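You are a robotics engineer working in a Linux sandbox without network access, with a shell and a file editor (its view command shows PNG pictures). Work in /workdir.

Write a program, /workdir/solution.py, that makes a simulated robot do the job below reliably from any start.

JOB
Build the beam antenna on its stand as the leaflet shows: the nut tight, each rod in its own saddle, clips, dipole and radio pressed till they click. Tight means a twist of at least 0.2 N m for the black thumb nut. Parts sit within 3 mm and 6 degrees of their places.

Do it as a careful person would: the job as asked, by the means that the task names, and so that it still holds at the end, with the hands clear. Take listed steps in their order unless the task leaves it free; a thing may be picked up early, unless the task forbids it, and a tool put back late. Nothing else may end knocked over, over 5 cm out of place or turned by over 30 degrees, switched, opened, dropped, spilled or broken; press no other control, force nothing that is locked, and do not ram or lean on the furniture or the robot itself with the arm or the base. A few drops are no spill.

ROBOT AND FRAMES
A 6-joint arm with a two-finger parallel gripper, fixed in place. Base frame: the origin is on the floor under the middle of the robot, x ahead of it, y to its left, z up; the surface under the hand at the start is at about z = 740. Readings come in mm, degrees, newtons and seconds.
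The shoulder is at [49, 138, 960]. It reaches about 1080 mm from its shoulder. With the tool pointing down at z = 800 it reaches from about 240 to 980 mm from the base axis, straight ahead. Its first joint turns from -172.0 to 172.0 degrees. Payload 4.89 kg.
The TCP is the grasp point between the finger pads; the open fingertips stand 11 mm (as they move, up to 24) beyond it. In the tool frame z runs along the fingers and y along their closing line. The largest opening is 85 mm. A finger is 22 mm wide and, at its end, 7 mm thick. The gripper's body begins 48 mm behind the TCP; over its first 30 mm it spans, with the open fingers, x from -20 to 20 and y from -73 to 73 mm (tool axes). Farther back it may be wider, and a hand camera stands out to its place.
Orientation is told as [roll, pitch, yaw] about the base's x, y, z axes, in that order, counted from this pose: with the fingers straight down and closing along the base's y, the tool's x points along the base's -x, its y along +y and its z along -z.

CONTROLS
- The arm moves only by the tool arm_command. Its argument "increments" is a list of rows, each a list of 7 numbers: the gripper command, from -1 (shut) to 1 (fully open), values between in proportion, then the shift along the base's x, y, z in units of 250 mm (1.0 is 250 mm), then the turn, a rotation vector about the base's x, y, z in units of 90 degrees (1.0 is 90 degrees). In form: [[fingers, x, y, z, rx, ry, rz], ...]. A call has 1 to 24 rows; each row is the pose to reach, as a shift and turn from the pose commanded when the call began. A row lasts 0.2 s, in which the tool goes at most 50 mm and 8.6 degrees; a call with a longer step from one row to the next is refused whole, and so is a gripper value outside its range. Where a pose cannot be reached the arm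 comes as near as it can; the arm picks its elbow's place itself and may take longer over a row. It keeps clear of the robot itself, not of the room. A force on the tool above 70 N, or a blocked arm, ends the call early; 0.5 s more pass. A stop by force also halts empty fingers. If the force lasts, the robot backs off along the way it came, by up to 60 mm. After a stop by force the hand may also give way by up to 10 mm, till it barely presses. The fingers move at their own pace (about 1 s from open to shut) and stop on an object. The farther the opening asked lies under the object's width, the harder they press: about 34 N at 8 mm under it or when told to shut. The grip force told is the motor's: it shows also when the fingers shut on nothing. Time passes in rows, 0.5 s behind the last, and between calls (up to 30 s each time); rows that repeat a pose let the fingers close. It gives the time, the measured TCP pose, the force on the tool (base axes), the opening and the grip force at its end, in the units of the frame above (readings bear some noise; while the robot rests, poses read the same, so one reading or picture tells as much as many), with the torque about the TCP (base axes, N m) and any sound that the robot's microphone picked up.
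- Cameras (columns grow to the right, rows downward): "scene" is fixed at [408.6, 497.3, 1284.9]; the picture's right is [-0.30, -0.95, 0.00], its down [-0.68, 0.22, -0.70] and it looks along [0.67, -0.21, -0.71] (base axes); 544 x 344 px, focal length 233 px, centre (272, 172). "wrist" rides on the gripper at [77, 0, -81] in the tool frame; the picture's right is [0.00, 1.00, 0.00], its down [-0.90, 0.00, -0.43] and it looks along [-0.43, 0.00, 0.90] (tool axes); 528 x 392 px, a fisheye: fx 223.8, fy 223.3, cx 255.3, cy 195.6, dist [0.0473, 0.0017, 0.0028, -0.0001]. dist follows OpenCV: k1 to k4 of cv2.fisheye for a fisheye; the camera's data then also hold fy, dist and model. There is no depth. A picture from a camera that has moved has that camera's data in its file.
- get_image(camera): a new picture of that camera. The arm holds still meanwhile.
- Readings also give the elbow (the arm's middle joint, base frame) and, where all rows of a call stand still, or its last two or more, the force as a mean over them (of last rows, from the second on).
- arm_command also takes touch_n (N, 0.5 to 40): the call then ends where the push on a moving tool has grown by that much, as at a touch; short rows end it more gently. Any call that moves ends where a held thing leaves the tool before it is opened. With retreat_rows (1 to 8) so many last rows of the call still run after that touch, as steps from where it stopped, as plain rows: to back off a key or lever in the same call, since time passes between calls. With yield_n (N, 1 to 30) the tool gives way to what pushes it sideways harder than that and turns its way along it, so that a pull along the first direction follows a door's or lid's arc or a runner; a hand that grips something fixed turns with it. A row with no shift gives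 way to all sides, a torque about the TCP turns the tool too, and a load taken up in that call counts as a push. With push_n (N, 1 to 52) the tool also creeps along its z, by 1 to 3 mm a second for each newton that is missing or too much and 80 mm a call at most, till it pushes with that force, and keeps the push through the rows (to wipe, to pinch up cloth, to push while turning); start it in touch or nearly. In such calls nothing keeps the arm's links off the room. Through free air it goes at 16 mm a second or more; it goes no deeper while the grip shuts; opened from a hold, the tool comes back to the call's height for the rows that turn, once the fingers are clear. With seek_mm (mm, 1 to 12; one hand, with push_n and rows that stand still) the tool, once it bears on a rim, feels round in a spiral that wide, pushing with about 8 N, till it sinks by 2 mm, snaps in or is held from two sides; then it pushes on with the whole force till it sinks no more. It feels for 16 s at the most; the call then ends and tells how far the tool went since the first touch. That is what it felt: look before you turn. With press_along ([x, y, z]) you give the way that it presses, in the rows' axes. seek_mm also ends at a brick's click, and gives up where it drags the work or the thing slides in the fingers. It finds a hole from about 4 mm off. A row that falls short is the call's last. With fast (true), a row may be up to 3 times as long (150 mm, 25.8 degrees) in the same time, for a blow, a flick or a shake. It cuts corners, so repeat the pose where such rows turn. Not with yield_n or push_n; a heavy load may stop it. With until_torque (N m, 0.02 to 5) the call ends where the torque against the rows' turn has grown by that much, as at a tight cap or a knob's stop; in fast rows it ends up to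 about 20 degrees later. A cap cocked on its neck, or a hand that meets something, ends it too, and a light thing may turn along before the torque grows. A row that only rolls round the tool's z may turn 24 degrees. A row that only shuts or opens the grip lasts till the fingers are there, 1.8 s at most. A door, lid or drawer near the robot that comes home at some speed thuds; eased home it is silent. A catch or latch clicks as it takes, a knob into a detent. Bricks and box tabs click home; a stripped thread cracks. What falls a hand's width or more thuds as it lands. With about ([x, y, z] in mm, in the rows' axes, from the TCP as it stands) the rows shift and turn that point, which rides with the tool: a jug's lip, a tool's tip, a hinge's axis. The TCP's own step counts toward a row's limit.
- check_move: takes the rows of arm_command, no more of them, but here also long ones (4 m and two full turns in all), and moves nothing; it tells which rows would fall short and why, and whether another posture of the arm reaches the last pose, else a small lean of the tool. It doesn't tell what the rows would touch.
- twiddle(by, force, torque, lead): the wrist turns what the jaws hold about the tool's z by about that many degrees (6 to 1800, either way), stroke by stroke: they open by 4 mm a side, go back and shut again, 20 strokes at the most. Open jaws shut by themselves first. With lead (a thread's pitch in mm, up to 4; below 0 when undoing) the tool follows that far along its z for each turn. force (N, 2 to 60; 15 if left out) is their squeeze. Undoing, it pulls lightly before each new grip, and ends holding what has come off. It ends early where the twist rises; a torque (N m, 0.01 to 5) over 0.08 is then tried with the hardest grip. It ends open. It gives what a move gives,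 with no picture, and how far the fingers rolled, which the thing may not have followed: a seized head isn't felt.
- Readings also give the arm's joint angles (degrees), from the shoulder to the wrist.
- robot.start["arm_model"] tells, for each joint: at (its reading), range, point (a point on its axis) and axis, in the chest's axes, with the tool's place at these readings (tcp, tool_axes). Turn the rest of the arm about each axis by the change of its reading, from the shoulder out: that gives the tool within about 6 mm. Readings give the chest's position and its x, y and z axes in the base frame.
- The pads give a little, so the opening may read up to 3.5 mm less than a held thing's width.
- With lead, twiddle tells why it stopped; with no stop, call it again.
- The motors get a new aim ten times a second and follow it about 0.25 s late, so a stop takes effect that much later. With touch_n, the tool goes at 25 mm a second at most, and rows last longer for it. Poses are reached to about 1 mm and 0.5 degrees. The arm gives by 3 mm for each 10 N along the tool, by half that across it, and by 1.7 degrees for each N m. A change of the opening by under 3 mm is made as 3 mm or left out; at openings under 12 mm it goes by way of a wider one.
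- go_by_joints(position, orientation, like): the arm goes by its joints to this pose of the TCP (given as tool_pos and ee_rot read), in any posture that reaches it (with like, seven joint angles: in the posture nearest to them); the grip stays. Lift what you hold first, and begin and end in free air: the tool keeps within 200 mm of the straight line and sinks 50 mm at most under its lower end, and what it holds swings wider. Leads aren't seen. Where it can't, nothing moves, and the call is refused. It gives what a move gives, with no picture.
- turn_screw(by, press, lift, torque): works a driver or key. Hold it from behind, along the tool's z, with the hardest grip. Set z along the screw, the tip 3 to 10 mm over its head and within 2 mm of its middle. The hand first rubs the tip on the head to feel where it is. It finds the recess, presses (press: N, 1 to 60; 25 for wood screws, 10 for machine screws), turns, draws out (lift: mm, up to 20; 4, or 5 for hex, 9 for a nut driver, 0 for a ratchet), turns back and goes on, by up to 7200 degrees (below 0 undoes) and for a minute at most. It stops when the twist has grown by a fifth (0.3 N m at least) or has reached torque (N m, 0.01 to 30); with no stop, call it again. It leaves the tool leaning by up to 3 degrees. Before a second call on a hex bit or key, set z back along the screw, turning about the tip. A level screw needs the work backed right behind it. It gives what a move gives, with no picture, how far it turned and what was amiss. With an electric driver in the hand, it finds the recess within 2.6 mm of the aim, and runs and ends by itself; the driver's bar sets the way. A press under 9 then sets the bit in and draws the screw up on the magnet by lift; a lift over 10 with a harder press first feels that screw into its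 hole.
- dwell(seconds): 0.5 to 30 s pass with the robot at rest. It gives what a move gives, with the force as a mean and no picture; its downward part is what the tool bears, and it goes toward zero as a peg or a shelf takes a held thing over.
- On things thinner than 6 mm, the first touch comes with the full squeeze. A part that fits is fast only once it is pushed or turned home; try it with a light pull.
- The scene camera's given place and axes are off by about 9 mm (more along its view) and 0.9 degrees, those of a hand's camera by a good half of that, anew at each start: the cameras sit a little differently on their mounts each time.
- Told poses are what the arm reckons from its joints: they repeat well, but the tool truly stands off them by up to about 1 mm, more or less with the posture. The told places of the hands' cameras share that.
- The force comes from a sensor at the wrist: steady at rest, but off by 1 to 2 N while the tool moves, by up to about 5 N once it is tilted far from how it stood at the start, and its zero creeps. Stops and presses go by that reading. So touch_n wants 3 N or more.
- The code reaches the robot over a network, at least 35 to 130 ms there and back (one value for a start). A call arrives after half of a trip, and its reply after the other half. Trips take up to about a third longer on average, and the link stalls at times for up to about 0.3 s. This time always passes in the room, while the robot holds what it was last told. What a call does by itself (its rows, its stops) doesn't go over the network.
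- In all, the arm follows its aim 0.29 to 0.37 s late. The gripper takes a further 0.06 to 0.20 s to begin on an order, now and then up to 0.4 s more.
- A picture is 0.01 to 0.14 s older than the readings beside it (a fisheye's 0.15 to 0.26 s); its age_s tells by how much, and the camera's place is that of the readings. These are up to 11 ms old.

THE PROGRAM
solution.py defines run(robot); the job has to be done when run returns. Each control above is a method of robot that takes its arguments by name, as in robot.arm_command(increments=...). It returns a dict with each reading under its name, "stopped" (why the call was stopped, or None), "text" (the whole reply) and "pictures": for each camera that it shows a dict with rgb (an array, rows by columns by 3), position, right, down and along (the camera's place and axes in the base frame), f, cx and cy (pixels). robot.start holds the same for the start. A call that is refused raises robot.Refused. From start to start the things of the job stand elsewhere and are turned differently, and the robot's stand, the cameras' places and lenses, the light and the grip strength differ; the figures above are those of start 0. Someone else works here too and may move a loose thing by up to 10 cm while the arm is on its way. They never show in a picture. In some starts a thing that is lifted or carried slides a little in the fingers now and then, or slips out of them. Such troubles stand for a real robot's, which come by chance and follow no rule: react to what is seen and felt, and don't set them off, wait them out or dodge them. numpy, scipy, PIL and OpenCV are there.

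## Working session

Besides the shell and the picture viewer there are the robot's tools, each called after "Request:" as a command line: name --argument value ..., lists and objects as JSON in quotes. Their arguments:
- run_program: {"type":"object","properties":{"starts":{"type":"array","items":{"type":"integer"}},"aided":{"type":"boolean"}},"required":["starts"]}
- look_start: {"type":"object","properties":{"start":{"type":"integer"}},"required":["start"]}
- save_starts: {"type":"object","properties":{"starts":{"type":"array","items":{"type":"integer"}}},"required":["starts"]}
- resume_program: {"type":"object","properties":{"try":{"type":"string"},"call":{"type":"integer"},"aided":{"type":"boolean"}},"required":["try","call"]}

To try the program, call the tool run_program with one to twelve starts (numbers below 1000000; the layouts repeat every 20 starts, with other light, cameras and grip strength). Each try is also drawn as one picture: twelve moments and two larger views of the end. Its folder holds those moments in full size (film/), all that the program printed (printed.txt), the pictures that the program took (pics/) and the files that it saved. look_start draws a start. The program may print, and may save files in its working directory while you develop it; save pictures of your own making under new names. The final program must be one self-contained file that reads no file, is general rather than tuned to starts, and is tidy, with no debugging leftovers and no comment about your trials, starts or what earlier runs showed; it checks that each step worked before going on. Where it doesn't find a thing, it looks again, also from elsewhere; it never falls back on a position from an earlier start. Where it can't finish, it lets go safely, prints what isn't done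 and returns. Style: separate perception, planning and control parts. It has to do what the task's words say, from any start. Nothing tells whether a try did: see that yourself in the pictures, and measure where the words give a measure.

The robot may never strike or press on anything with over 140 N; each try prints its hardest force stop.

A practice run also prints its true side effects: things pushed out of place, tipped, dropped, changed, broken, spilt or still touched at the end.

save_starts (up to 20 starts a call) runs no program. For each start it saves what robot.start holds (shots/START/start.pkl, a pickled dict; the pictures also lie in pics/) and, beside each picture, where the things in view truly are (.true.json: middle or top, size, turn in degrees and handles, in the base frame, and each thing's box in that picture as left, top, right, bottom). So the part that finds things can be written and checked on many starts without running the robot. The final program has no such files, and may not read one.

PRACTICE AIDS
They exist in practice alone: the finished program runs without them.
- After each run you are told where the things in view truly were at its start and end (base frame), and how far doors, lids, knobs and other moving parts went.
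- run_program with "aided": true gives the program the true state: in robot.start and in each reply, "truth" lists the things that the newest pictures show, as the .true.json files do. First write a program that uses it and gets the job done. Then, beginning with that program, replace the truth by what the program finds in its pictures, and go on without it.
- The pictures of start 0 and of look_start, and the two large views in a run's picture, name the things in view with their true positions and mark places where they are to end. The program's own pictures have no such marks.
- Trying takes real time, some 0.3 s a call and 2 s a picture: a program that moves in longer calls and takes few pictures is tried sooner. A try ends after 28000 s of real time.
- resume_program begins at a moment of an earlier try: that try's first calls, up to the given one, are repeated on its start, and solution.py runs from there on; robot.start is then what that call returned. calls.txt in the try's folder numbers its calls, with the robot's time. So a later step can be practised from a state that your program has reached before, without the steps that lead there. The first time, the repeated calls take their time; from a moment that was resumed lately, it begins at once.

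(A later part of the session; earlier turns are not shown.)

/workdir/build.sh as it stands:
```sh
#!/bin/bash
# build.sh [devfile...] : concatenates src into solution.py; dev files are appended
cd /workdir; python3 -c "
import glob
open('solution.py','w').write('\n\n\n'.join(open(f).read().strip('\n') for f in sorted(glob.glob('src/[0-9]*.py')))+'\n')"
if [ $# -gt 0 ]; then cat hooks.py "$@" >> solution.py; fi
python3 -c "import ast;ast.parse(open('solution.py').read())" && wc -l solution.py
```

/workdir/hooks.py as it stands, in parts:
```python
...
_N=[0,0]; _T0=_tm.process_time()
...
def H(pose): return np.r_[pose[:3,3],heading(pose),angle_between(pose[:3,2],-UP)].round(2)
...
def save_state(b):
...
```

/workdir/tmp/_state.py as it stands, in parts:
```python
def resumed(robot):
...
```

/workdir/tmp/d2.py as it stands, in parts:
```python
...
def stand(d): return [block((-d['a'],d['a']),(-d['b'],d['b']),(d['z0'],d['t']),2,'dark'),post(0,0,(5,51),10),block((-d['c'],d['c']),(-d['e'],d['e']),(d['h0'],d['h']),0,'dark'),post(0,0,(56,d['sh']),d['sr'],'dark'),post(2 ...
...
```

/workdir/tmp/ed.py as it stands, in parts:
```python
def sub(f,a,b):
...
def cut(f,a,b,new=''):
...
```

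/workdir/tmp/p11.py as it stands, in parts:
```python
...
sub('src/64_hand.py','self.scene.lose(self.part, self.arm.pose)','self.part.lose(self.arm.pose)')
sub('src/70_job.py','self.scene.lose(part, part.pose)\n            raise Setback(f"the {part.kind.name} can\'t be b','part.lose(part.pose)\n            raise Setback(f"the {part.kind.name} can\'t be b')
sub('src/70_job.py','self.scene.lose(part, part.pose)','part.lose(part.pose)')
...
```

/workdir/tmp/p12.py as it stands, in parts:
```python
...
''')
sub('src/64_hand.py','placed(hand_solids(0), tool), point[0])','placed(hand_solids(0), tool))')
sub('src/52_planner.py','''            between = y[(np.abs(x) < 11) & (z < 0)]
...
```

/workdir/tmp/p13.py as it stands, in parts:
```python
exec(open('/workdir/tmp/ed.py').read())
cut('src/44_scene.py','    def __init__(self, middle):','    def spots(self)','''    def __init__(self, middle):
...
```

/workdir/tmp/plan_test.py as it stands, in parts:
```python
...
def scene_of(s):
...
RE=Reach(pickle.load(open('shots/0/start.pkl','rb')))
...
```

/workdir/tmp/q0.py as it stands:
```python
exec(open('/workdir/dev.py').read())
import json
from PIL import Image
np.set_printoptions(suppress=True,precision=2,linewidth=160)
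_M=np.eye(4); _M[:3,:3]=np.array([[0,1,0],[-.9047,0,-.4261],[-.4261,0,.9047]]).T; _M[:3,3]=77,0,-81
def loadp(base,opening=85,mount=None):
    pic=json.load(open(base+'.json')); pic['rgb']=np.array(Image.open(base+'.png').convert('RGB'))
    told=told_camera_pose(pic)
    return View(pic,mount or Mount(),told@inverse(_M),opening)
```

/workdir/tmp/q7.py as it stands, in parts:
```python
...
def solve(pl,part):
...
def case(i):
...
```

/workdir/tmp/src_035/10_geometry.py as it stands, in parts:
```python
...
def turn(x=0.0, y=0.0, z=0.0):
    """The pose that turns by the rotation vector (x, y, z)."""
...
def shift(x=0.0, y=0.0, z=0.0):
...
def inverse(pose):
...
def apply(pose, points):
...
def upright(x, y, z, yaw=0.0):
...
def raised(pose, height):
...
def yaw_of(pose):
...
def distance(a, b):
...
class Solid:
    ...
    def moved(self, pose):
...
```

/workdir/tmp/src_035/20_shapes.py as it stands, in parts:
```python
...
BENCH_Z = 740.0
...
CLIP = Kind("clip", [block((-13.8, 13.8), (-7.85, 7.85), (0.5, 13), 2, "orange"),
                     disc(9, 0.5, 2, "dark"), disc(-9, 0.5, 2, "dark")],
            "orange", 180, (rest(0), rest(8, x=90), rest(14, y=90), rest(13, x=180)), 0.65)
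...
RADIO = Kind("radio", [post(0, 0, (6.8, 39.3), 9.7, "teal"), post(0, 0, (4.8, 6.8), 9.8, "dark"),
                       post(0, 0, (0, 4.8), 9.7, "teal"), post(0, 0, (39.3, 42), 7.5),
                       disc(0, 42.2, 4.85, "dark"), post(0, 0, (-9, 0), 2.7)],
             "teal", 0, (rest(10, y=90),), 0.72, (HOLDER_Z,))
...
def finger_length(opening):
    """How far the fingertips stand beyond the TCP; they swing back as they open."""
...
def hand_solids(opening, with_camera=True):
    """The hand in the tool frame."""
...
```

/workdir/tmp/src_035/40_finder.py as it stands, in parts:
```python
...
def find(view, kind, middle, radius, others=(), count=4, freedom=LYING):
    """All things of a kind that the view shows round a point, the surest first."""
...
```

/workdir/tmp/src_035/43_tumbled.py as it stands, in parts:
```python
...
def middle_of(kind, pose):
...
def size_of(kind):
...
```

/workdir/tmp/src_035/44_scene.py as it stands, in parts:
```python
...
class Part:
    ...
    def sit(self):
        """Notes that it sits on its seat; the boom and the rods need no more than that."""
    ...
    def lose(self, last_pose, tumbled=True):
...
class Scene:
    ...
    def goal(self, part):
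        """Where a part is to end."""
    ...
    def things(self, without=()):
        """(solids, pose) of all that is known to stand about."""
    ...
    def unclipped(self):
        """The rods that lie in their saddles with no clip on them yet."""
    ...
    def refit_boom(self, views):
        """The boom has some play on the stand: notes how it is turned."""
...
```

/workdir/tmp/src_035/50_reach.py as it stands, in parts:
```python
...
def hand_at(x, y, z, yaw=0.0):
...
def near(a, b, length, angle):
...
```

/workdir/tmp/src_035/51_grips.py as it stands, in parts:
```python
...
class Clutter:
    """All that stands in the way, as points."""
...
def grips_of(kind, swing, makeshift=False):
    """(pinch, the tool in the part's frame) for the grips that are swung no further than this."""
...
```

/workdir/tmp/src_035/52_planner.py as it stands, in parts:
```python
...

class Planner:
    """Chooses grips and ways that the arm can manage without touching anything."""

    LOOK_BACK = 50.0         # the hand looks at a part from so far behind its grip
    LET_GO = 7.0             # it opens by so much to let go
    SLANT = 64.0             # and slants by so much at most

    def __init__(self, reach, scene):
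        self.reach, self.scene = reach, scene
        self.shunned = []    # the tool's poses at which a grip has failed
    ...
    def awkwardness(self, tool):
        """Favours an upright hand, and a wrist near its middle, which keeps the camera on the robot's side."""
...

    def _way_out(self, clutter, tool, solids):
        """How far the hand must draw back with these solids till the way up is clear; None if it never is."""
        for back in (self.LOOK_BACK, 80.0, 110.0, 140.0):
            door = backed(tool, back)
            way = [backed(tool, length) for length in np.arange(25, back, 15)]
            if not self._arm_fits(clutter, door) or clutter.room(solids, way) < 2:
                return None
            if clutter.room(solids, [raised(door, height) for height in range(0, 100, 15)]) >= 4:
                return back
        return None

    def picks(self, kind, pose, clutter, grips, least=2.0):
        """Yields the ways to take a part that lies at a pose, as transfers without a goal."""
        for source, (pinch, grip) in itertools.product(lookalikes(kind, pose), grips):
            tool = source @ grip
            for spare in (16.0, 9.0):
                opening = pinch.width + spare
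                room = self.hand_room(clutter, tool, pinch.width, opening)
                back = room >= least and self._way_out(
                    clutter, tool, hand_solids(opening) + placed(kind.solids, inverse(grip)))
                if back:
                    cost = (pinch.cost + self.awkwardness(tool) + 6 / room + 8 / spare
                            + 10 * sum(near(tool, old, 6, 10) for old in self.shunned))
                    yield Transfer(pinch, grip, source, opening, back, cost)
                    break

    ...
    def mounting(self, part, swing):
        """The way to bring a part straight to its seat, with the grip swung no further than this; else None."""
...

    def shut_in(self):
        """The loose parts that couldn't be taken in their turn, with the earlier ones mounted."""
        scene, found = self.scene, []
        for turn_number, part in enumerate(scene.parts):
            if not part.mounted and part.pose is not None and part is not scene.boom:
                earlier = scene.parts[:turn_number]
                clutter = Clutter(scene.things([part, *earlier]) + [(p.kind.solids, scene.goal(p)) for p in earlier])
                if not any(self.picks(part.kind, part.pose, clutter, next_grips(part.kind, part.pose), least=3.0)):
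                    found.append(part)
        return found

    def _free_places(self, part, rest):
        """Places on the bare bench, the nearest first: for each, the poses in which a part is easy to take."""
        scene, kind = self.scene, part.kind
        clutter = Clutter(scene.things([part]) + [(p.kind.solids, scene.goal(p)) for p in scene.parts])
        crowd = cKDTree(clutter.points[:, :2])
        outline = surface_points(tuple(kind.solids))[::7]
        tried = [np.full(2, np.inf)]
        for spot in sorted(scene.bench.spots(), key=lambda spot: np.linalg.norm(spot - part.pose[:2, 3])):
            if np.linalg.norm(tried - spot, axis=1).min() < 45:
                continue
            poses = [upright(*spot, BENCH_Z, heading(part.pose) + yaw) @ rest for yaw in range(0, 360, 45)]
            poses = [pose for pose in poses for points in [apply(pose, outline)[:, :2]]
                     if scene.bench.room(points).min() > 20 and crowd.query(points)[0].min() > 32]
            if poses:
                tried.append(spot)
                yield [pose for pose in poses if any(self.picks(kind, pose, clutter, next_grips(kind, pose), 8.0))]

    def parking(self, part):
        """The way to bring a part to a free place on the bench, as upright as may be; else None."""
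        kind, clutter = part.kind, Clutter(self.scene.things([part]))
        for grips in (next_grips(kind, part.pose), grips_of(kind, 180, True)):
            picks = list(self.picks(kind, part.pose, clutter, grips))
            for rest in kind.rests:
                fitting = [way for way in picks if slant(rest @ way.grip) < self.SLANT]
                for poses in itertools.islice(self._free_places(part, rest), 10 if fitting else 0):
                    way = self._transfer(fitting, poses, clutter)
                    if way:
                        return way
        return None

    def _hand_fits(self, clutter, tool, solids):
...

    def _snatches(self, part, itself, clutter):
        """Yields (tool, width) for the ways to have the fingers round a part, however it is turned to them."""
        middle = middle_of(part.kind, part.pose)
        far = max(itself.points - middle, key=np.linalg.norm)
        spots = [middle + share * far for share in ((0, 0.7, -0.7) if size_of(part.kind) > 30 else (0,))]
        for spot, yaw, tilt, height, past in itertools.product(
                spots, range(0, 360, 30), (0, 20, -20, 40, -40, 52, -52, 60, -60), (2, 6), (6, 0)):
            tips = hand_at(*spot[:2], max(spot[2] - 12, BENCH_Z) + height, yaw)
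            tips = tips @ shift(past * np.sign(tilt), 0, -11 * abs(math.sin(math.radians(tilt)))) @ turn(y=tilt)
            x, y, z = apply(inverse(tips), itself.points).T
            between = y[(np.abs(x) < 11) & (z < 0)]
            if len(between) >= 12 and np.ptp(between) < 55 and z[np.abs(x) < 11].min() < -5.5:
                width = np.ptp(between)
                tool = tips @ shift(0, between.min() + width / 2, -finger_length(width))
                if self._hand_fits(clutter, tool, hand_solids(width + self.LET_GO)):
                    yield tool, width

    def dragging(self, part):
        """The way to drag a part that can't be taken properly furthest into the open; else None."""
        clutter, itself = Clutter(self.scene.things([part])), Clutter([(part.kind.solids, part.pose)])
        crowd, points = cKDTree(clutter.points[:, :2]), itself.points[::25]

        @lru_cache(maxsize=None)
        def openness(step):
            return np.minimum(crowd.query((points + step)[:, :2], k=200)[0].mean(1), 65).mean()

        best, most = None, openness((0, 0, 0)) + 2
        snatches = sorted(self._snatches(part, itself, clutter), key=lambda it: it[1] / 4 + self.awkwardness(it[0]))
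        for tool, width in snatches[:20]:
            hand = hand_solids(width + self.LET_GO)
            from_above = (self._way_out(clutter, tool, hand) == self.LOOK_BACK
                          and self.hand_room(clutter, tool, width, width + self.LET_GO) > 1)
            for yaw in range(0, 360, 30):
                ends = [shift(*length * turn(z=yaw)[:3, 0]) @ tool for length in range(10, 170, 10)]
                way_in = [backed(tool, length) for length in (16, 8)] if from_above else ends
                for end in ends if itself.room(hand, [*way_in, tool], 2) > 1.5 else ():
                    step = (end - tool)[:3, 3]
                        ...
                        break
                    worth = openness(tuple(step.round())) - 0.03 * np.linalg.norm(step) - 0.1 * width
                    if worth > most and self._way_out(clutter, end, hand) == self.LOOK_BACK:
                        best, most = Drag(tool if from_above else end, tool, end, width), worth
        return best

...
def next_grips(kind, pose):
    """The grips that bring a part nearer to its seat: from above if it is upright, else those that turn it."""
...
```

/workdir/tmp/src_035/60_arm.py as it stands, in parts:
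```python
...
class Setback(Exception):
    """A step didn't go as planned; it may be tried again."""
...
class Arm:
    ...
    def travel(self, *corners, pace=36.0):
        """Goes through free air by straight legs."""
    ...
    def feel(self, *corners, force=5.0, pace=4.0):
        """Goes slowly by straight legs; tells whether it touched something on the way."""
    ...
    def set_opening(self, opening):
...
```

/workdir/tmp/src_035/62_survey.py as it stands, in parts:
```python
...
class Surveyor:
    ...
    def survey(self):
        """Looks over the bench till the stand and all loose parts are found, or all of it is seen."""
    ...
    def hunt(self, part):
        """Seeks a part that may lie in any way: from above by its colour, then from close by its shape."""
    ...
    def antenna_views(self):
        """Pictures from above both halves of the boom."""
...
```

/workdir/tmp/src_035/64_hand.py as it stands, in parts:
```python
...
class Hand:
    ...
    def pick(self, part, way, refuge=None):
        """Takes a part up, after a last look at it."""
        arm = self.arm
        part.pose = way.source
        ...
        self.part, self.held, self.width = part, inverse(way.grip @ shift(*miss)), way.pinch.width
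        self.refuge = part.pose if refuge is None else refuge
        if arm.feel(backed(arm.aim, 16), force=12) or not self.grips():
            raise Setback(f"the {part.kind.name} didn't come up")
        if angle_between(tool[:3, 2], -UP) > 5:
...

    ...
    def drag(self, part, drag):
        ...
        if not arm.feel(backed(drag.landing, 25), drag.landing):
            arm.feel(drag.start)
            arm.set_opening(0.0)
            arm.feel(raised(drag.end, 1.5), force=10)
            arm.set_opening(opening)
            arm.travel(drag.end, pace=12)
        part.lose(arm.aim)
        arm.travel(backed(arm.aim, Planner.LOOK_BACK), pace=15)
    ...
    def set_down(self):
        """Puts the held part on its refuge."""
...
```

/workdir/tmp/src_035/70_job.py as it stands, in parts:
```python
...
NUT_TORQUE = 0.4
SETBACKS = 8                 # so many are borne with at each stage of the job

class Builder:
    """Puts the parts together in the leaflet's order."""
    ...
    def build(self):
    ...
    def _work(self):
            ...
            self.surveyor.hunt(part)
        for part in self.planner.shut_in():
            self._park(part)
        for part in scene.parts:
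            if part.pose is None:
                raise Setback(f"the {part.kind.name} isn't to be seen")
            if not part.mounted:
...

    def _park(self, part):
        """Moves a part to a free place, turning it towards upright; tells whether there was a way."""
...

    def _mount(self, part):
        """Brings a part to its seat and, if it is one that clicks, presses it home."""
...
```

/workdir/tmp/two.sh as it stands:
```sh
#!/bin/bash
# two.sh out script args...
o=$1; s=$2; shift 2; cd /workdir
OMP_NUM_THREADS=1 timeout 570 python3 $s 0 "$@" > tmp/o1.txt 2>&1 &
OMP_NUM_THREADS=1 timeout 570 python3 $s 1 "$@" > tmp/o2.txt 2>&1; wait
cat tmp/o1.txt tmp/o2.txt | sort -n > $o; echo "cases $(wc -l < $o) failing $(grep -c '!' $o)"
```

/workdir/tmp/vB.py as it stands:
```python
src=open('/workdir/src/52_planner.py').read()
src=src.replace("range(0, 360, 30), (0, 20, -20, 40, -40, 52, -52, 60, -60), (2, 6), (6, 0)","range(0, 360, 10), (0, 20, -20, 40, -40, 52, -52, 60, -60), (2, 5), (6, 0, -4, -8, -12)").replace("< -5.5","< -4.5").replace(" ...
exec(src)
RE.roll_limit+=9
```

```bash
cd /workdir && cat > tmp/q10.py <<'E'
exec(open('/workdir/tmp/q7.py').read()); exec(open('/workdir/tmp/q0.py').read().split('\n',1)[1])
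v=loadp('/workdir/runs/035_start1048/pics/329_wrist')
for f in find(v,CLIP,np.array([560,500]),120,count=8): print(f.pose[:3,3],yaw_of(f.pose),f.share)
pose=[f.pose for f in find(v,CLIP,np.array([560,500]),120,count=8) if f.pose[0,3]>570][0]
for var in ('','vA','vB'):
  if var: exec(open(f'/workdir/tmp/{var}.py').read())
  for off in (0,1):
    sc=scene_of(8); pl=Planner(RE,sc)
    for p in sc.parts[:8]: p.pose=sc.goal(p); p.sit(); p.fast=True
    for p,q in zip(sc.parts[9:12],[(536,546,740,-112),(464,426,740,-123),(481,494,740,-68)]): p.pose=upright(*q)
    part=sc.parts[8]; part.pose=pose.copy()
    if off: sc.parts[3].pose=None
    print(var,off,solve(pl,part))
E
python3 tmp/q10.py
```

```text
[544.32 548.88 739.95] 67.47438259151899 1.0
[473.69 431.93 739.97] 57.45896918461478 1.0
[601.27 506.02 739.98] 78.81347156853643 1.0
[489.59 498.53 739.98] 111.4226836563179 0.7954545454545454
 0 (False, '!')
 1 (True, 'DM')
vA 0 (False, '!')
vA 1 (False, '!')
vB 0 (False, '!')
vB 1 (False, '!')
```

```bash
cd /workdir && sed -i 's/^pose=\[f.pose for\(.*\)\[0\]$/pose=shift(-8.5,-4)@[f.pose for\1[0]/; s/print(var,off,solve(pl,part))/n=len(list(pl._snatches(part,Clutter([(part.kind.solids,part.pose)]),Clutter(sc.things([part])))));print(var,off,n,solve(pl,part))/; /^for f in find/d' tmp/q10.py && python3 tmp/q10.py; cat > tmp/q11.py <<'E'
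exec(open('/workdir/tmp/q7.py').read()); exec(open('/workdir/tmp/vB.py').read())
ids=[int(l.split()[0]) for l in open('tmp/B.txt') if '!' in l]
for i in ids[int(sys.argv[1])::2]:
    sc,pl,part,name=case(i)
    print(name,len(list(pl._snatches(part,Clutter([(part.kind.solids,part.pose)]),Clutter(sc.things([part]))))),flush=True)
E
tmp/two.sh tmp/n.txt tmp/q11.py; sort -k4,4n tmp/n.txt | awk '$7>0 {printf "%s:%s(%s,%s)n=%s ",$1,$3,$4,$5,$7}'
```

```text
 0 0 (False, '!')
 1 8 (True, 'DM')
vA 0 0 (False, '!')
vA 1 8 (True, 'DM')
vB 0 0 (False, '!')
vB 1 6 (True, 'DM')
cases 57 failing 0
104:k0(-59,159)n=399 65:k6(-18,150)n=37 40:k4(10,-97)n=3 5:k0(24,133)n=3 80:k6(54,77)n=12 96:k6(58,186)n=119 79:k6(63,61)n=28 
```

```bash
cd /workdir && python3 - <<'E'
exec(open('tmp/ed.py').read())
P='src/52_planner.py'
cut(P,'    def shut_in(self):','    def _free_places','''    def shut_in(self, part):
        """Whether a loose part couldn't be taken in its turn, with the earlier ones mounted."""
        scene = self.scene
        if part.mounted or part.pose is None or part is scene.boom:
            return False
        earlier = scene.parts[:scene.parts.index(part)]
        clutter = Clutter(scene.things([part, *earlier]) + [(p.kind.solids, scene.goal(p)) for p in earlier])
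        return not any(self.picks(part.kind, part.pose, clutter, next_grips(part.kind, part.pose), least=3.0))

    def barring(self, part):
        """The unclipped rod nearest to a part, if the part could be dragged with such rods off; else None."""
        rods = self.scene.unclipped()
        if rods and self.dragging(part, without=rods):
            return min(rods, key=lambda rod: distance(rod.pose, part.pose))
        return None

''')
sub(P,'def _free_places(self, part, rest):','def _free_places(self, part, rest, least):')
sub(P,'''            if np.linalg.norm(tried - spot, axis=1).min() < 45:
''','''            if np.linalg.norm(spot - part.pose[:2, 3]) < least or np.linalg.norm(tried - spot, axis=1).min() < 45:
''')
sub(P,'''    def parking(self, part):
        """The way to bring a part to a free place on the bench, as upright as may be; else None."""
''','''    def parking(self, part, least):
        """The way to bring a part to a free place at least so far off, as upright as may be; else None."""
''')
sub(P,'self._free_places(part, rest), 10','self._free_places(part, rest, least), 10')
sub(P,'def dragging(self, part):','def dragging(self, part, without=()):')
sub(P,'''        clutter, itself = Clutter(self.scene.things([part])), Clutter([(part.kind.solids, part.pose)])
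''','''        clutter, itself = Clutter(self.scene.things([part, *without])), Clutter([(part.kind.solids, part.pose)])
''')
sub('src/64_hand.py','''        self.refuge = part.pose if refuge is None else refuge
''','''        self.refuge = part.pose if refuge is None else refuge
        part.mounted = part.fast = False
''')
J='src/70_job.py'
sub(J,'''        for part in self.planner.shut_in():
            self._park(part)
''','''        for part in scene.parts:
            self._free(part)
''')
cut(J,'    def _park(self, part):','    def _mount(self, part):','''    def _park(self, part, least=0.0):
        """Moves a part to a free place, turning it towards upright; tells whether there was a way."""
        way = self.planner.parking(part, least)
        if way:
            self.hand.pick(part, way, refuge=way.goal)
            self.hand.set_down()
        return bool(way)

    def _drag(self, part):
        """Drags a part towards the open and finds it again; tells whether there was a way."""
        drag = self.planner.dragging(part)
        if drag:
            self.hand.drag(part, drag)
            self.surveyor.hunt(part)
            if part.pose is None:
                raise Setback(f"the {part.kind.name} isn't to be seen")
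        return bool(drag)

    def _free(self, part):
        """Brings a part that is shut in into the open; unclipped rods that bar the way are laid aside."""
        for _ in range(10):
            if not self.planner.shut_in(part) or self._park(part):
                return
            if not self._drag(part):
                rod = self.planner.barring(part)
                if not (rod and self._park(rod, ASIDE)):
                    return

    def _way_to_seat(self, part):
        """Plans how a part gets to its seat; one that is shut in or has tumbled is first moved."""
        planner = self.planner
        for _ in range(8):
            way = planner.mounting(part, 0) or planner.mounting(part, 60 if part.kind is RADIO else 15)
            if not way and self._park(part):
                continue
            way = way or planner.mounting(part, 60)
            if way or not self._drag(part):
                return way
        return None

''')
sub(J,'''SETBACKS = 8 ''','''ASIDE = 260.0                # so far off, a rod is out of the hand's way
SETBACKS = 8 ''')
E
./build.sh
cat > tmp/q12.py <<'E'
exec(open('/workdir/tmp/q7.py').read())
if len(sys.argv)>3: exec(open(sys.argv[3]).read())
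def free(pl,part):
    log=''
    for _ in range(10):
        if not pl.shut_in(part): return log+'=ok'
        if pl.parking(part,0): return log+'P=ok'
        d=pl.dragging(part)
        if d: part.pose=shift(*(d.end-d.start)[:3,3])@part.pose; log+='D'; continue
        rod=pl.barring(part)
        if not rod: return log+'!'
        w=pl.parking(rod,ASIDE)
        if not w: return log+'!nopark-'+rod.kind.name[:3]
        rod.pose=w.goal; rod.mounted=rod.fast=False; log+='[%s>%d,%d]'%(rod.kind.name[:3],*w.goal[:2,3])
    return log+'!long'
ids=[int(l.split()[0]) for l in open(sys.argv[2]) if '!' in l and 'k6' not in l]
for i in list(ids)[int(sys.argv[1])::2]:
    sc,pl,part,name=case(i); t0=time.time(); log=free(pl,part)
    print(name,log,'%.0fs'%(time.time()-t0),flush=True)
E
tmp/two.sh tmp/C.txt tmp/q12.py tmp/base.txt; sort -k4,4n tmp/C.txt | awk '{printf "%s:%s(%s,%s)%s %s; ",$1,$3,$4,$5,$7,$8}'
```

```text
2226 solution.py
cases 54 failing 31
1:k3(-59,-129)[pur>750,392]P=ok 5s; 104:k0(-59,159)DD[yel>798,8][red>750,296]D! 20s; 59:k2(-31,-70)[blu>530,24][gre>802,72]DP=ok 9s; 2:k2(-28,-2)[gre>802,72][blu>530,24]P=ok 4s; 42:k2(-27,-74)[blu>882,40][gre>738,-72][pur>578,-88]DP=ok 12s; 35:k1(-26,56)[yel>736,-122]D=ok 4s; 98:k3(-26,-106)[blu>950,56][pur>966,8]D=ok 9s; 109:k2(-25,-75)[blu>738,-8][gre>690,-120]D=ok 8s; 11:k1(-24,26)[yel>770,186][gre>882,154]P=ok 8s; 16:k1(-20,71)! 1s; 18:k3(-19,-63)[blu>866,374][pur>722,-122]DP=ok 9s; 6:k2(-18,-64)[gre>902,72][blu>966,24]DP=ok 5s; 73:k1(-18,63)[yel>528,172]DP=ok 3s; 57:k2(-16,-82)[blu>564,74][gre>980,58][pur>772,-70]DP=ok 10s; 19:k1(-14,23)! 1s; 14:k2(-13,-28)! 2s; 49:k1(-13,75)! 2s; 61:k3(-11,-71)! 2s; 99:k0(-11,111)[red>898,266]D=ok 5s; 112:k3(-10,-93)! 1s; 94:k4(-10,-111)! 2s; 27:k0(-9,118)[red>850,296]D=ok 6s; 118:k2(-6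,-29)! 1s; 13:k4(-6,-110)! 1s; 26:k1(-6,65)[yel>850,184]DP=ok 4s; 97:k2(-4,-66)[gre>528,92][blu>608,12]D=ok 5s; 115:k1(-1,107)! 1s; 48:k4(0,-112)! 2s; 66:k2(-0,-27)! 1s; 83:k2(1,-67)! 1s; 72:k3(2,-102)! 1s; 52:k1(4,70)! 1s; 3:k1(5,85)! 1s; 117:k3(6,-128)! 2s; 37:k1(8,32)! 2s; 12:k1(10,88)! 1s; 40:k4(10,-97)! 1s; 110:k2(11,-28)! 1s; 25:k4(11,-112)! 1s; 36:k1(12,63)! 1s; 7:k0(13,154)[red>544,60]DP=ok 5s; 8:k1(13,108)! 2s; 44:k0(17,138)[red>770,202]D=ok 3s; 87:k2(17,-105)[blu>774,76][pur>662,44][gre>918,-4]DP=ok 6s; 0:k3(18,-66)[blu>594,42][pur>674,-22]DP=ok 7s; 33:k4(19,-120)! 1s; 71:k1(19,72)! 1s; 15:k2(20,-25)! 1s; 23:k2(22,-30)! 1s; 50:k2(22,-66)[gre>948,26][blu>740,-70]DP=ok 5s; 5:k0(24,133)[red>528,156]DDP=ok 5s; 81:k2(24,-83)[blu>738,-8][gre>690,-120][pur>514,408]D=ok 8s; 95:k2(24,17)! 2s; 70:k1(28,67)! 1s; 
```

```bash
cd /workdir && cat > tmp/vD.py <<'E'
src=open('/workdir/src/52_planner.py').read()
src=src.replace("range(0, 360, 30), (0, 20, -20, 40, -40, 52, -52, 60, -60), (2, 6), (6, 0)","range(0, 360, 15), (0, 20, -20, 40, -40, 52, -52, 60, -60), (2, 6), (6, 0, -6)")
exec(src)
E
cp tmp/vD.py tmp/vE.py; echo "RE.roll_limit+=7" >> tmp/vE.py
for v in D E; do tmp/two.sh tmp/$v.txt tmp/q12.py tmp/base.txt tmp/v$v.py; grep '!' tmp/$v.txt | sort -k4,4n | awk '{printf "%s:%s(%s,%s)%s; ",$1,$3,$4,$5,$7}'; echo; done
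```

```text
cases 54 failing 25
104:k0(-59,159)DD[yel>798,8][red>750,296]D!; 49:k1(-13,75)!; 61:k3(-11,-71)!; 112:k3(-10,-93)!; 94:k4(-10,-111)!; 118:k2(-6,-29)!; 13:k4(-6,-110)!; 115:k1(-1,107)!; 48:k4(0,-112)!; 66:k2(-0,-27)!; 83:k2(1,-67)!; 72:k3(2,-102)!; 52:k1(4,70)!; 3:k1(5,85)!; 37:k1(8,32)!; 12:k1(10,88)!; 40:k4(10,-97)!; 110:k2(11,-28)!; 25:k4(11,-112)!; 36:k1(12,63)!; 8:k1(13,108)!; 33:k4(19,-120)!; 71:k1(19,72)!; 15:k2(20,-25)!; 70:k1(28,67)!; 
cases 54 failing 22
104:k0(-59,159)DD[yel>798,8][red>750,296]D!; 61:k3(-11,-71)!; 112:k3(-10,-93)!; 94:k4(-10,-111)!; 118:k2(-6,-29)!; 115:k1(-1,107)!; 48:k4(0,-112)!; 66:k2(-0,-27)!; 83:k2(1,-67)!; 72:k3(2,-102)!; 52:k1(4,70)!; 37:k1(8,32)!; 12:k1(10,88)!; 40:k4(10,-97)!; 110:k2(11,-28)!; 25:k4(11,-112)!; 36:k1(12,63)!; 8:k1(13,108)!; 33:k4(19,-120)!; 71:k1(19,72)!; 15:k2(20,-25)!; 70:k1(28,67)!; 
```

```bash
cd /workdir && python3 - <<'E'
exec(open('tmp/ed.py').read())
sub('src/52_planner.py',"range(0, 360, 30), (0, 20, -20, 40, -40, 52, -52, 60, -60), (2, 6), (6, 0)","range(0, 360, 15), (0, 20, -20, 40, -40, 52, -52, 60, -60), (2, 6), (6, 0, -6)")
E
./build.sh; cat > tmp/q13.py <<'E'
exec(open('/workdir/tmp/q7.py').read())
sc,pl,part,name=case(104); print(name,sc.stand[:2,3],part.pose[:3].round(2))
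for i in range(3):
    cl=Clutter(sc.things([part]))
    print('shut',pl.shut_in(part),'picks',len(list(pl.picks(CLIP,part.pose,cl,next_grips(CLIP,part.pose)))),len(list(pl.picks(CLIP,part.pose,cl,grips_of(CLIP,180,True)))),'park',pl.parking(part,0) is not None, 'places',len(list(itertools.islice(pl._free_places(part,CLIP.rests[0],0),10))))
    d=pl.dragging(part)
    if not d: break
    part.pose=shift(*(d.end-d.start)[:3,3])@part.pose; print(part.pose[:3,3])
E
python3 tmp/q13.py; sed -n '/^def grips_of/,$p' src/51_grips.py
```

```text
2226 solution.py
104 L18 k0 -59 159 lean90 [570. 340.] [[ -1.    -0.     0.06 511.13]
 [  0.06  -0.     1.   498.79]
 [  0.     1.     0.   748.  ]]
shut True picks 0 0 park False places 10
[511.13 428.79 748.  ]
shut True picks 0 0 park False places 10
[501.13 428.79 748.  ]
shut True picks 0 0 park False places 10
def grips_of(kind, swing, makeshift=False):
    """(pinch, the tool in the part's frame) for the grips that are swung no further than this."""
    part = Clutter([(kind.solids, shift())])
    grips = [(pinch, pinch.tool(flip, tilt)) for pinch in PINCHES[kind] if makeshift or pinch.cost < MAKESHIFT
             for flip in (0, 180) for tilt in range(-165, 181, 15) if abs(tilt) <= min(swing, pinch.swing)]
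    return [(pinch, grip) for pinch, grip in grips if part.room(hand_solids(pinch.width + 4), [grip]) > 1.0]
```

```bash
cd /workdir && sed -n '61,120p' hooks.py; cat res.sh; cat lg.sh; cat ev.sh; cat tmp/drop.py | head -40; awk '$4=="get_image"{n++; if(n>=47&&n<=51) print n,$0}' runs/035_start1048/calls.txt; sed -n '266,276p' runs/035_start1048/calls.txt
```

```text
    sc.fixtures={k:({'rest':ROD_REST,'holder':HOLDER}[k],v) for k,v in d['fix'].items()}
    for n,(i,q) in enumerate(d.get('extra',[])): sc.fixtures[n]=(SEATS[i][0].solids,q)
    b.arm.asked_opening=d['fingers']; b.arm.aim=d['aim']
    if d.get('bench'):
        o,room=d['bench']; sc.bench=Bench(o+700); sc.bench.bare=room%2>0; sc.bench.used=room>1; sc.bench.add([],sc.things())
for _n in ('_mount','_park','_tighten','_push_home'):
    _wrap(Builder,_n,lambda b,p,_n=_n:(log(_n[1:].upper(),p.kind.name,P(p.pose)),save_state(b)))
_wrap(Hand,'pick',lambda s,p,w,refuge=None:log('way',w.pinch.point,w.pinch.closing,'open',w.opening,'back',w.back,H(w.source@w.grip),'>',H(w.goal@w.grip)))
_ARM=[None]
_wrap(Arm,'look',after=lambda r,x,s:_ARM.__setitem__(0,s))
_NAMES={'boom':'antenna boom','nut':'black thumb nut','clip':'orange rod clip','dipole':'white dipole block','radio':'teal link radio',**{c+' rod':c+' antenna rod' for c in RODS}}
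def truth_of(kind,point=None):
    ts=[t for t in (_ARM[0].robot.img.get('truth') or []) if t['name'].startswith(_NAMES[kind.name]) or _NAMES[kind.name] in t['name']]
    if point is not None: ts=sorted(ts,key=lambda t:np.linalg.norm(np.array(t['centre'])-point))[:1]
    return [(t['centre'],t['yaw'],t['tilt']) for t in ts]
def _idd(r,x,s,vs,k,pt):
    f=_FT[0]
    log('IDENT',k.name,r is not None,[v.n for v in vs][:1],pt.round(),None if f.pose is None else (apply(f.pose,core_of(k)[0][:3,3]),f.pose[:3,2]),'%.2f/%d'%(f.share,f.count),'TRUTH',truth_of(k,pt))
_FT=[None]
_wrap(None,'fit_tumbled',after=lambda r,*a:_FT.__setitem__(0,r))
_wrap(Scene,'identify',after=_idd)
_wrap(Scene,'landed',after=lambda r,x,s,vs,p:log('IDENT' if r else 'not',p.kind.name,'ON SEAT',[v.n for v in vs],untwist(inverse(s.goal(p))@_LAST[0].pose),_sh(),'TRUTH',truth_of(p.kind,s.goal(p)[:3,3])))
_B=[None]
_wrap(Builder,'build',lambda b:_B.__setitem__(0,b))
_wrap(Surveyor,'hunt',lambda s,p:(log('HUNT',p.kind.name,p.lost_at),save_state(_B[0]) if _B[0] else 0))
_wrap(Hand,'drag',lambda s,p,w:log('DRAG',p.kind.name,P(p.pose),H(w.start),(w.end-w.start)[:2,3],'w %.0f'%w.width,'slide' if w.landing is w.end else 'above'))
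#!/bin/bash
# res.sh run call devfile : build for resume_program; devfile uses resumed(robot)
cd /workdir; cat > tmp/_state.py <<F
def resumed(robot):
    b=Builder(robot); load_state(b,"$(cat runs/$1*/state_$2.txt)",$2); return b
F
./build.sh tmp/_state.py $3
#!/bin/bash
# lg.sh run from to : compact log
cat /workdir/runs/$1*/log.txt | awk -v a=$2 -v b=$3 '{n=substr($1,2)+0; if(n>=a&&n<=b)print}' | grep -v STATE | sed -E "s/; the commanded pose now.*//; s/the force on the tool changed by as much as was asked/TOUCH/; s/arm_com//; s/ [0-9]+s\]/]/; s/ +/ /g; s/\[ /[/g; s/(0\.[0-9]{2})[0-9]+/\1/; s/'//g" | cut -c1-${4:-260}
#!/bin/bash
# ev.sh run [width] : events only
cat /workdir/runs/$1*/log.txt | grep -E "DROPPED|IDENT|SETBACK|GAVE|CRASH|PARK|DRAG|Error" | sed -E "s/; the commanded pose now.*//; s/ [0-9]+s\]/]/; s/array//g; s/ +/ /g; s/\[ /[/g; s/\.0\b//g; s/([0-9]\.[0-9])[0-9]+([], ])/\1\2/g; s/,//g" | cut -c1-${2:-200}
# dev: lets each part fall once at a random time of its carry
_RNG=[None]; _DROP=dict(t=None,done=set(),now=0.0,share=1.0,first=0,span=(1.0,7.5))
_note0=Arm._note
def _note1(s,reply): _note0(s,reply); _DROP['now']=reply['time']
Arm._note=_note1
_grasp0=Hand._grasp
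def _grasp1(s,part,*a,**k):
    r=_grasp0(s,part,*a,**k); _DROP['t']=None; i=s.scene.parts.index(part)
    if r is None and part not in _DROP['done'] and i>=_DROP['first'] and _DROP.get('mounting') is part:
        _DROP['done'].add(part)
        if _RNG[0].random()<_DROP['share']: _DROP['t']=_DROP['now']+0.4+_RNG[0].uniform(*_DROP['span'])
    return r
Hand._grasp=_grasp1
_wrap(Builder,'_mount',lambda b,p:_DROP.update(mounting=p))
_follow0=Arm.follow
def _follow1(s,poses,openings=None,**o):
    h=_B[0].hand if _B[0] else None
    if _DROP['t'] and h and h.part and not openings and set(o)<={'touch_n'}:
        k=max(int((_DROP['t']-_DROP['now']-0.3)/0.2),0)
        if k<len(poses):
            _DROP['t']=None; shut=s.asked_opening; ps=(list(poses)+[poses[-1]]*3)[:k+3]
            if not _follow0(s,ps,[shut]*k+[h.width+8]*3,**o) and s.opening<h.width+2:
                _follow0(s,[s.aim],[shut]); s.stop='touch'; return False
            log('DROPPED',h.part.kind.name,H(s.pose))
            _follow0(s,[s.aim]*2,[h.width+8]*2); _follow0(s,[raised(s.aim,25)]*2); _follow0(s,[s.aim],[shut]); s.stop='the held thing left the tool'; s.aim=s.pose
            return False
    return _follow0(s,poses,openings,**o)
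Arm.follow=_follow1
def drop_build(b):
    _B[0]=b; _RNG[0]=np.random.default_rng(int(abs(b.arm.robot.start['pictures']['scene']['position'][0])*1000)+_DROP.get('seed',0)); fails={}
    while True:
        try:
            b.hand.empty(); b._work(); break
        except Setback as e:
            todo=[p for p in b.scene.parts if not p.fast]
            if not todo: break
            p=todo[0]; fails[p]=fails.get(p,0)+1
            if fails[p]>=_DROP.get('tries',3) and b.hand.part is None:
                log('GAVE UP',p.kind.name); print('gave up',p.kind.name)
                if p.kind in (BOOM,NUT): break
47 260 546.0 s get_image
48 268 560.1 s get_image
49 270 562.8 s get_image
50 272 567.3 s get_image
51 274 571.7 s get_image
266 558.2 s arm_command
267 560.0 s arm_command
268 560.1 s get_image
269 562.7 s arm_command
270 562.8 s get_image
271 567.2 s arm_command
272 567.3 s get_image
273 571.6 s arm_command
274 571.7 s get_image
275 575.9 s arm_command
276 576.0 s get_image
```

```bash
cd /workdir && sed -i 's/_wrap(Builder,_n,lambda b,p,_n=_n:/_wrap(Builder,_n,lambda b,p,*a,_n=_n:/' hooks.py && cat > tmp/y1.py <<'E'
def run(robot):
    b=Builder(robot); b.surveyor.survey(); _N[0]=999; save_state(b)
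E
./build.sh tmp/y1.py
```

```text
2314 solution.py
```

Request:
resume_program --try "035_start1048" --call 0

```text
refused: call: 1 to 441 in that try
```

Request:
resume_program --try "035_start1048" --call 1

```text
start 1048: the program ran to its end; ended at 53 s after 22 calls; force stops 0; side effects: none; picture: runs/036_start1048/film.png
truly, at the start (base frame, mm): antenna boom middle [763.0, 412.0, 755.0], turned -91.0 degrees; red antenna rod middle [639.0, 209.0, 759.0], turned -98.0 degrees; yellow antenna rod middle [654.0, 316.0, 759.0], turned -98.0 degrees; green antenna rod middle [634.0, 173.0, 759.0], turned -98.0 degrees; blue antenna rod middle [649.0, 280.0, 759.0], turned -98.0 degrees; purple antenna rod middle [644.0, 244.0, 759.0], turned -98.0 degrees; black thumb nut middle [605.0, 6.0, 747.0], turned 74.0 degrees; orange rod clip middle [536.0, 546.0, 747.0], turned -112.0 degrees; orange rod clip middle [583.0, 570.0, 747.0], turned -71.0 degrees; orange rod clip middle [525.0, 440.0, 747.0], turned -77.0 degrees; orange rod clip middle [481.0, 494.0, 747.0], turned -68.0 degrees; orange rod clip middle [537.0, 287.0, 747.0], turned -128.0 degrees; white dipole block middle [666.0, 56.0, 750.0], turned -7.0 degrees; teal link radio middle [784.0, 171.0, 773.0], turned -103.0 degrees
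truly, at the end (base frame, mm): antenna boom middle [763.0, 412.0, 755.0], turned -91.0 degrees; red antenna rod middle [639.0, 209.0, 759.0], turned -98.0 degrees; yellow antenna rod middle [654.0, 316.0, 759.0], turned -98.0 degrees; green antenna rod middle [634.0, 173.0, 759.0], turned -98.0 degrees; blue antenna rod middle [649.0, 280.0, 759.0], turned -98.0 degrees; purple antenna rod middle [644.0, 244.0, 759.0], turned -98.0 degrees; black thumb nut middle [605.0, 6.0, 747.0], turned 74.0 degrees; orange rod clip middle [536.0, 546.0, 747.0], turned -112.0 degrees; orange rod clip middle [583.0, 570.0, 747.0], turned -71.0 degrees; orange rod clip middle [525.0, 440.0, 747.0], turned -77.0 degrees; orange rod clip middle [481.0, 494.0, 747.0], turned -68.0 degrees; orange rod clip middle [537.0, 287.0, 747.0], turned -128.0 degrees; white dipole block middle [666.0, 56.0, 750.0], turned -7.0 degrees; teal link radio middle [784.0, 171.0, 773.0], turned -103.0 degrees; rod rest middle [644.0, 244.0, 750.0], turned -98.0 degrees
```

```bash
cd /workdir && cat > tmp/y2.py <<'E'
def run(robot):
    b=resumed(robot); sc=b.scene; _N[0]=266
    b.arm.aim=b.arm.pose; b.arm.asked_opening=b.arm.opening
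    for p in sc.parts[:8]: p.pose=sc.goal(p); p.sit(); p.fast=True
    for p,q in zip(sc.parts[9:12],[(536,546,740,-112),(464,426,740,-123),(481,494,740,-68)]): p.pose=upright(*q)
    sc.parts[8].lose(b.arm.pose)
    sc.refit_boom(b.surveyor.antenna_views())
    for p in sc.parts[1:8]: p.pose=sc.goal(p)
    b.build()
E
./res.sh 036_start1048 999 tmp/y2.py
```

```text
2323 solution.py
```

Request:
resume_program --try "035_start1048" --call 266 --aided true

```text
start 1048: the program ran to its end; ended at 1175 s after 253 calls; force stops 0; side effects: none; picture: runs/037_start1048/film.png
truly, at the start (base frame, mm): antenna boom middle [763.0, 412.0, 755.0], turned -91.0 degrees; red antenna rod middle [639.0, 209.0, 759.0], turned -98.0 degrees; yellow antenna rod middle [654.0, 316.0, 759.0], turned -98.0 degrees; green antenna rod middle [634.0, 173.0, 759.0], turned -98.0 degrees; blue antenna rod middle [649.0, 280.0, 759.0], turned -98.0 degrees; purple antenna rod middle [644.0, 244.0, 759.0], turned -98.0 degrees; black thumb nut middle [605.0, 6.0, 747.0], turned 74.0 degrees; orange rod clip middle [536.0, 546.0, 747.0], turned -112.0 degrees; orange rod clip middle [583.0, 570.0, 747.0], turned -71.0 degrees; orange rod clip middle [525.0, 440.0, 747.0], turned -77.0 degrees; orange rod clip middle [481.0, 494.0, 747.0], turned -68.0 degrees; orange rod clip middle [537.0, 287.0, 747.0], turned -128.0 degrees; white dipole block middle [666.0, 56.0, 750.0], turned -7.0 degrees; teal link radio middle [784.0, 171.0, 773.0], turned -103.0 degrees
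truly, at the end (base frame, mm): antenna boom middle [620.0, 440.0, 809.0], turned -90.0 degrees; red antenna rod middle [620.0, 590.0, 814.0], turned -90.0 degrees; yellow antenna rod middle [620.0, 480.0, 814.0], turned -90.0 degrees; green antenna rod middle [620.0, 398.0, 814.0], turned -90.0 degrees; blue antenna rod middle [620.0, 344.0, 814.0], turned -90.0 degrees; purple antenna rod middle [620.0, 289.0, 814.0], turned -90.0 degrees; black thumb nut middle [620.0, 440.0, 816.0], turned -20.0 degrees; orange rod clip middle [536.0, 546.0, 747.0], turned -112.0 degrees; orange rod clip middle [622.0, 531.0, 747.0], turned -110.0 degrees; orange rod clip middle [464.0, 426.0, 747.0], turned -123.0 degrees; orange rod clip middle [481.0, 494.0, 747.0], turned -68.0 degrees; orange rod clip middle [620.0, 590.0, 825.0], turned -90.0 degrees; white dipole block middle [666.0, 56.0, 750.0], turned -7.0 degrees; teal link radio middle [784.0, 171.0, 773.0], turned -103.0 degrees; leaflet middle [955.0, 382.0, 873.0], turned -98.0 degrees; rod rest middle [644.0, 244.0, 750.0], turned -98.0 degrees
Setback: the clip can't be brought to its seat.
Setback: the clip can't be brought to its seat.
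Setback: the clip can't be brought to its seat.
Setback: the clip can't be brought to its seat.
Setback: the clip can't be brought to its seat.
Setback: the clip can't be brought to its seat.
Setback: the clip can't be brought to its seat.
Setback: the clip can't be brought to its seat.
Not done: clip, clip, clip, clip, dipole, radio.
```

```bash
cd /workdir && ./ev.sh 037 230 | head -12; n=$(grep -n "DRAG" runs/037*/log.txt | head -1 | cut -d: -f2 | tr -d '[' | cut -d' ' -f1); [ -n "$n" ] && ./lg.sh 037 $n $((n+12)) 200
```

```text
[291 v11] IDENT clip True [8] [593. 502. 762.] (([594.1 502.3 746.9]) ([-0. -0. 1.])) 0.99/132 TRUTH [([594 503 747] -101 0)]
[291 v11] PARK clip [594.1 502.3 740.1 79.6 0. ]
[291 v11] PARK yellow rod [620.2 479.2 815.7 -90.0 0. ]
[304 v13] PARK clip [594.1 502.3 740.1 79.6 0. ]
[304 v13] DRAG clip [594.1 502.3 740.1 79.6 0. ] [579.1 502.5 771. -0. 40. ] [-40. 0.] w 28 slide
[331 v20] IDENT clip True [17] [598. 513. 761.] (([600.4  513.4 747.0]) ([0. 0. 1.])) 1.00/136 TRUTH [([600 514 747] -104 0)]
[331 v20] PARK clip [600.4 513.4 740.2 -103.9 0. ]
[331 v20] DRAG clip [600.4 513.4 740.2 -103.9 0. ] [585.9 509.6 770.9 15. 40. ] [-60.6 -35. ] w 30 above
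[358 v27] IDENT clip True [24] [615. 527. 760.] (([621.7 530.3 746.9]) ([-0. -0. 1.])) 1.00/101 TRUTH [([622 531 747] -110 0)]
[358 v27] PARK clip [621.7 530.3 740.2 -110.3 0. ]
[371 v30] PARK clip [621.7 530.3 740.2 -110.3 0. ]
[371 v30] SETBACK the clip can't be brought to its seat
[304 v13] 6 [480. 227.9 817.4 89.5 0.22] F [-0.3 0.9 -0.6] T [-0.14 -0.1 -0.04] w 18.8 t 641.0
[304 v13] PARK clip [594.18 502.31 740.18 79.62 0. ]
[304 v13] DRAG clip [594.18 502.31 740.18 79.62 0. ] [579.13 502.57 771. -0. 40. ] [-40. 0.] w 28 slide
[305 v13] 1 [480.1 227.9 817.3 89.5 0.22] F [0.1 0.9 -0.7] T [-0.15 -0.04 -0.04] w 35.6 t 644.4
[306 v13] 20 [506.6 502.9 843.6 0.14 40.2 ] F [-0.2 0.8 -0.1] T [-0.11 -0.11 -0.1 ] w 35.6 t 649.2
[307 v13] 3 [506.7 502.8 809.3 0.14 40.2 ] F [0. 1. 0.2] T [-0.13 -0.07 -0.12] w 35.6 t 650.5
[308 v13] 14 {touch_n: 5.0} [538.7 502.8 771.3 0.14 40.2 ] F [0. 0.3 -0.4] T [-0.04 -0.09 -0.06] w 35.6 t 654.1
[309 v13] 10 {touch_n: 5.0} [574. 502.6 771. 0.14 40.2 ] F [0.1 0.7 -0.2] T [-0.06 -0.07 -0.09] w 35.6 t 656.9 stopped in row 10: TOUCH
[310 v13] 1 [573.9 502.7 771. 0.14 40.2 ] F [0.2 0.3 -0.6] T [-0.02 -0.12 -0.08] w 0.0 t 658.7
[311 v13] 9 {touch_n: 10} [567.4 502.4 770.9 0.14 40.2 ] F [0.2 1. 0.3] T [-0.1 -0.02 -0.14] w 0.0 t 659.6 stopped in row 2: the held thing left the tool; the commanded pose is now the measured one
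[312 v13] 1 [567.2 502.5 770.9 0.14 40.2 ] F [0.4 1.1 0.3] T [-0.11 -0.01 -0.15] w 34.6 t 661.2
[313 v13] 5 [539.1 502.3 771.1 0.14 40.2 ] F [0.1 0.5 -0.5] T [-0.04 -0.1 -0.08] w 34.6 t 663.0
[314 v13] 6 [506.6 502.4 809.7 0.14 40.2 ] F [0.3 1. -0.4] T [-0.09 -0.07 -0.15] w 34.6 t 664.9
[314 v13] HUNT clip [539.12 502.49]
[315 v13] 15 [539.2 412.3 1049.7 -0. 0.1] F [-0.3 0.9 -0.4] T [-0.17 -0.09 -0.03] w 34.6 t 668.7
[316 v13] 1 [539.2 412.4 1049.6 -0. 0.1] F [-0.3 0.8 -0.6] T [-0.15 -0.09 -0.02] w 85.1 t 670.3
```

```bash
cd /workdir && sed -n '/^def surface_points/,/^def lowest/p' src/10_geometry.py; python3 - <<'E'
exec(open('tmp/ed.py').read())
P='src/52_planner.py'
cut(P,'    def _snatches(self','    def dragging(self','''    def _snatches(self, part, itself, clutter):
        """Yields (cost, tool, width) for the ways to have the fingers round a part, however it is turned to them."""
        middle = middle_of(part.kind, part.pose)
        far = max(itself.points - middle, key=np.linalg.norm)
        spots = [middle + share * far for share in ((0, 0.7, -0.7) if size_of(part.kind) > 30 else (0,))]
        for spot, yaw, tilt, height, past in itertools.product(
                spots, range(0, 360, 15), (0, 20, -20, 40, -40, 52, -52, 60, -60), (2, 8), (10, 5, 0, -5)):
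            tips = hand_at(*spot[:2], max(spot[2] - 12, BENCH_Z) + height, yaw)
            tips = tips @ shift(past * np.sign(tilt), 0, -11 * abs(math.sin(math.radians(tilt)))) @ turn(y=tilt)
            low, high, area = bite(apply(inverse(tips), itself.points))
            width = high - low
            if area > 40 and width < 55:
                tool = tips @ shift(0, low + width / 2, -finger_length(width))
                if self._hand_fits(clutter, tool, hand_solids(width + self.LET_GO)):
                    yield width / 4 + 800 / area + self.awkwardness(tool) + self._shunning(tool), tool, width

''')
sub(P,'''        snatches = sorted(self._snatches(part, itself, clutter), key=lambda it: it[1] / 4 + self.awkwardness(it[0]))
        for tool, width in snatches[:20]:
''','''        snatches = sorted(self._snatches(part, itself, clutter), key=lambda snatch: snatch[0])
        for cost, tool, width in snatches[:20]:
''')
sub(P,'''                    worth = openness(tuple(step.round())) - 0.03 * np.linalg.norm(step) - 0.1 * width
                    if worth > most and self._way_out(clutter, end, hand) == self.LOOK_BACK:
''','''                    gain = openness(tuple(step.round())) - openness((0, 0, 0)) - 0.03 * np.linalg.norm(step)
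                    worth = gain - cost
                    if gain > 4 and worth > most and self._way_out(clutter, end, hand) == self.LOOK_BACK:
''')
sub(P,"best, most = None, openness((0, 0, 0)) + 2","best, most = None, -np.inf")
sub(P,'''                    cost = (pinch.cost + self.awkwardness(tool) + 6 / room + 8 / spare
                            + 10 * sum(near(tool, old, 6, 10) for old in self.shunned))
''','''                    cost = pinch.cost + self.awkwardness(tool) + 6 / room + 8 / spare + self._shunning(tool)
''')
sub(P,'''    def _way_out(self''','''    def _shunning(self, tool):
        return 10 * sum(near(tool, old, 6, 10) for old in self.shunned)

    def _way_out(self''')
sub(P,'''class Planner:
''','''def bite(points):
    """The span of the points between the pads, told from the fingertips, and the area that the pads cover of them.

    The area is nil for a wedge, which would be squeezed out.
    """
    x, y, z = points.T
    held, next_to = (np.abs(x) < 11) & (z < 0), (np.abs(x) < 16) & (z < 5)
    if held.sum() < 12 or np.ptp(y[next_to]) > np.ptp(y[held]) + 5:
        return 0.0, 0.0, 0.0
    return y[held].min(), y[held].max(), cv2.contourArea(cv2.convexHull(points[held, ::2].astype(np.float32)))


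class Planner:
''')
sub('src/64_hand.py','''            arm.feel(drag.start)
            arm.set_opening(0.0)
            arm.feel(raised(drag.end, 1.5), force=10)
            arm.set_opening(opening)
            arm.travel(drag.end, pace=12)
''','''            if not arm.feel(drag.start) or distance(arm.pose, drag.start) < 2.0:
                arm.set_opening(0.0)
                arm.feel(raised(drag.end, 1.5), force=10)
                arm.set_opening(opening)
            arm.travel(drag.end, pace=12)
        self.planner.shunned.append(drag.start)
''')
E
./build.sh; cat > tmp/q14.py <<'E'
exec(open('/workdir/tmp/q7.py').read())
sc=scene_of(8); pl=Planner(RE,sc)
for p in sc.parts[:8]: p.pose=sc.goal(p); p.sit(); p.fast=True
for p,q in zip(sc.parts[9:12],[(536,546,740,-112),(464,426,740,-123),(481,494,740,-68)]): p.pose=upright(*q)
part=sc.parts[8]; sc.parts[3].pose=None
for q in ((594.1,502.3,740.1,79.6),(600.4,513.4,740.2,-103.9)):
    part.pose=upright(*q); t0=time.time()
    it=Clutter([(part.kind.solids,part.pose)])
    S=sorted(pl._snatches(part,it,Clutter(sc.things([part]))),key=lambda s:s[0]); print(len(S),len(it.points))
    for c,t,w in S[:5]: print('  %.1f'%c,H(t),'w%.0f'%w,'area %.0f'%bite(apply(inverse(t@shift(z=finger_length(w))),it.points))[2])
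    d=pl.dragging(part); print(d and (H(d.start),(d.end-d.start)[:2,3],d.landing is d.end),time.time()-t0)
E
python3 tmp/q14.py
```

```text
def surface_points(solids):
    return np.vstack([np.empty((0, 3)), *(solid.skin(3.0) for solid in solids)])


def points_of(things):
    """Points all over some things, each given as (solids, pose)."""
    return np.vstack([apply(pose, surface_points(tuple(solids))) for solids, pose in things])


def lowest(solids, pose):
2241 solution.py
0 448
None 2.009025812149048
4 448
  19.4 [590.78 510.82 766.9   15.    40.  ] w30 area 118
  20.2 [585.95 509.53 766.9   15.    40.  ] w30 area 105
  22.5 [ 590.78  510.82  766.9  -165.     40.  ] w30 area 118
  23.4 [ 585.95  509.53  766.9  -165.     40.  ] w30 area 105
(array([590.78, 510.82, 766.9 ,  15.  ,  40.  ]), array([-30.,   0.]), False) 2.1650543212890625
```

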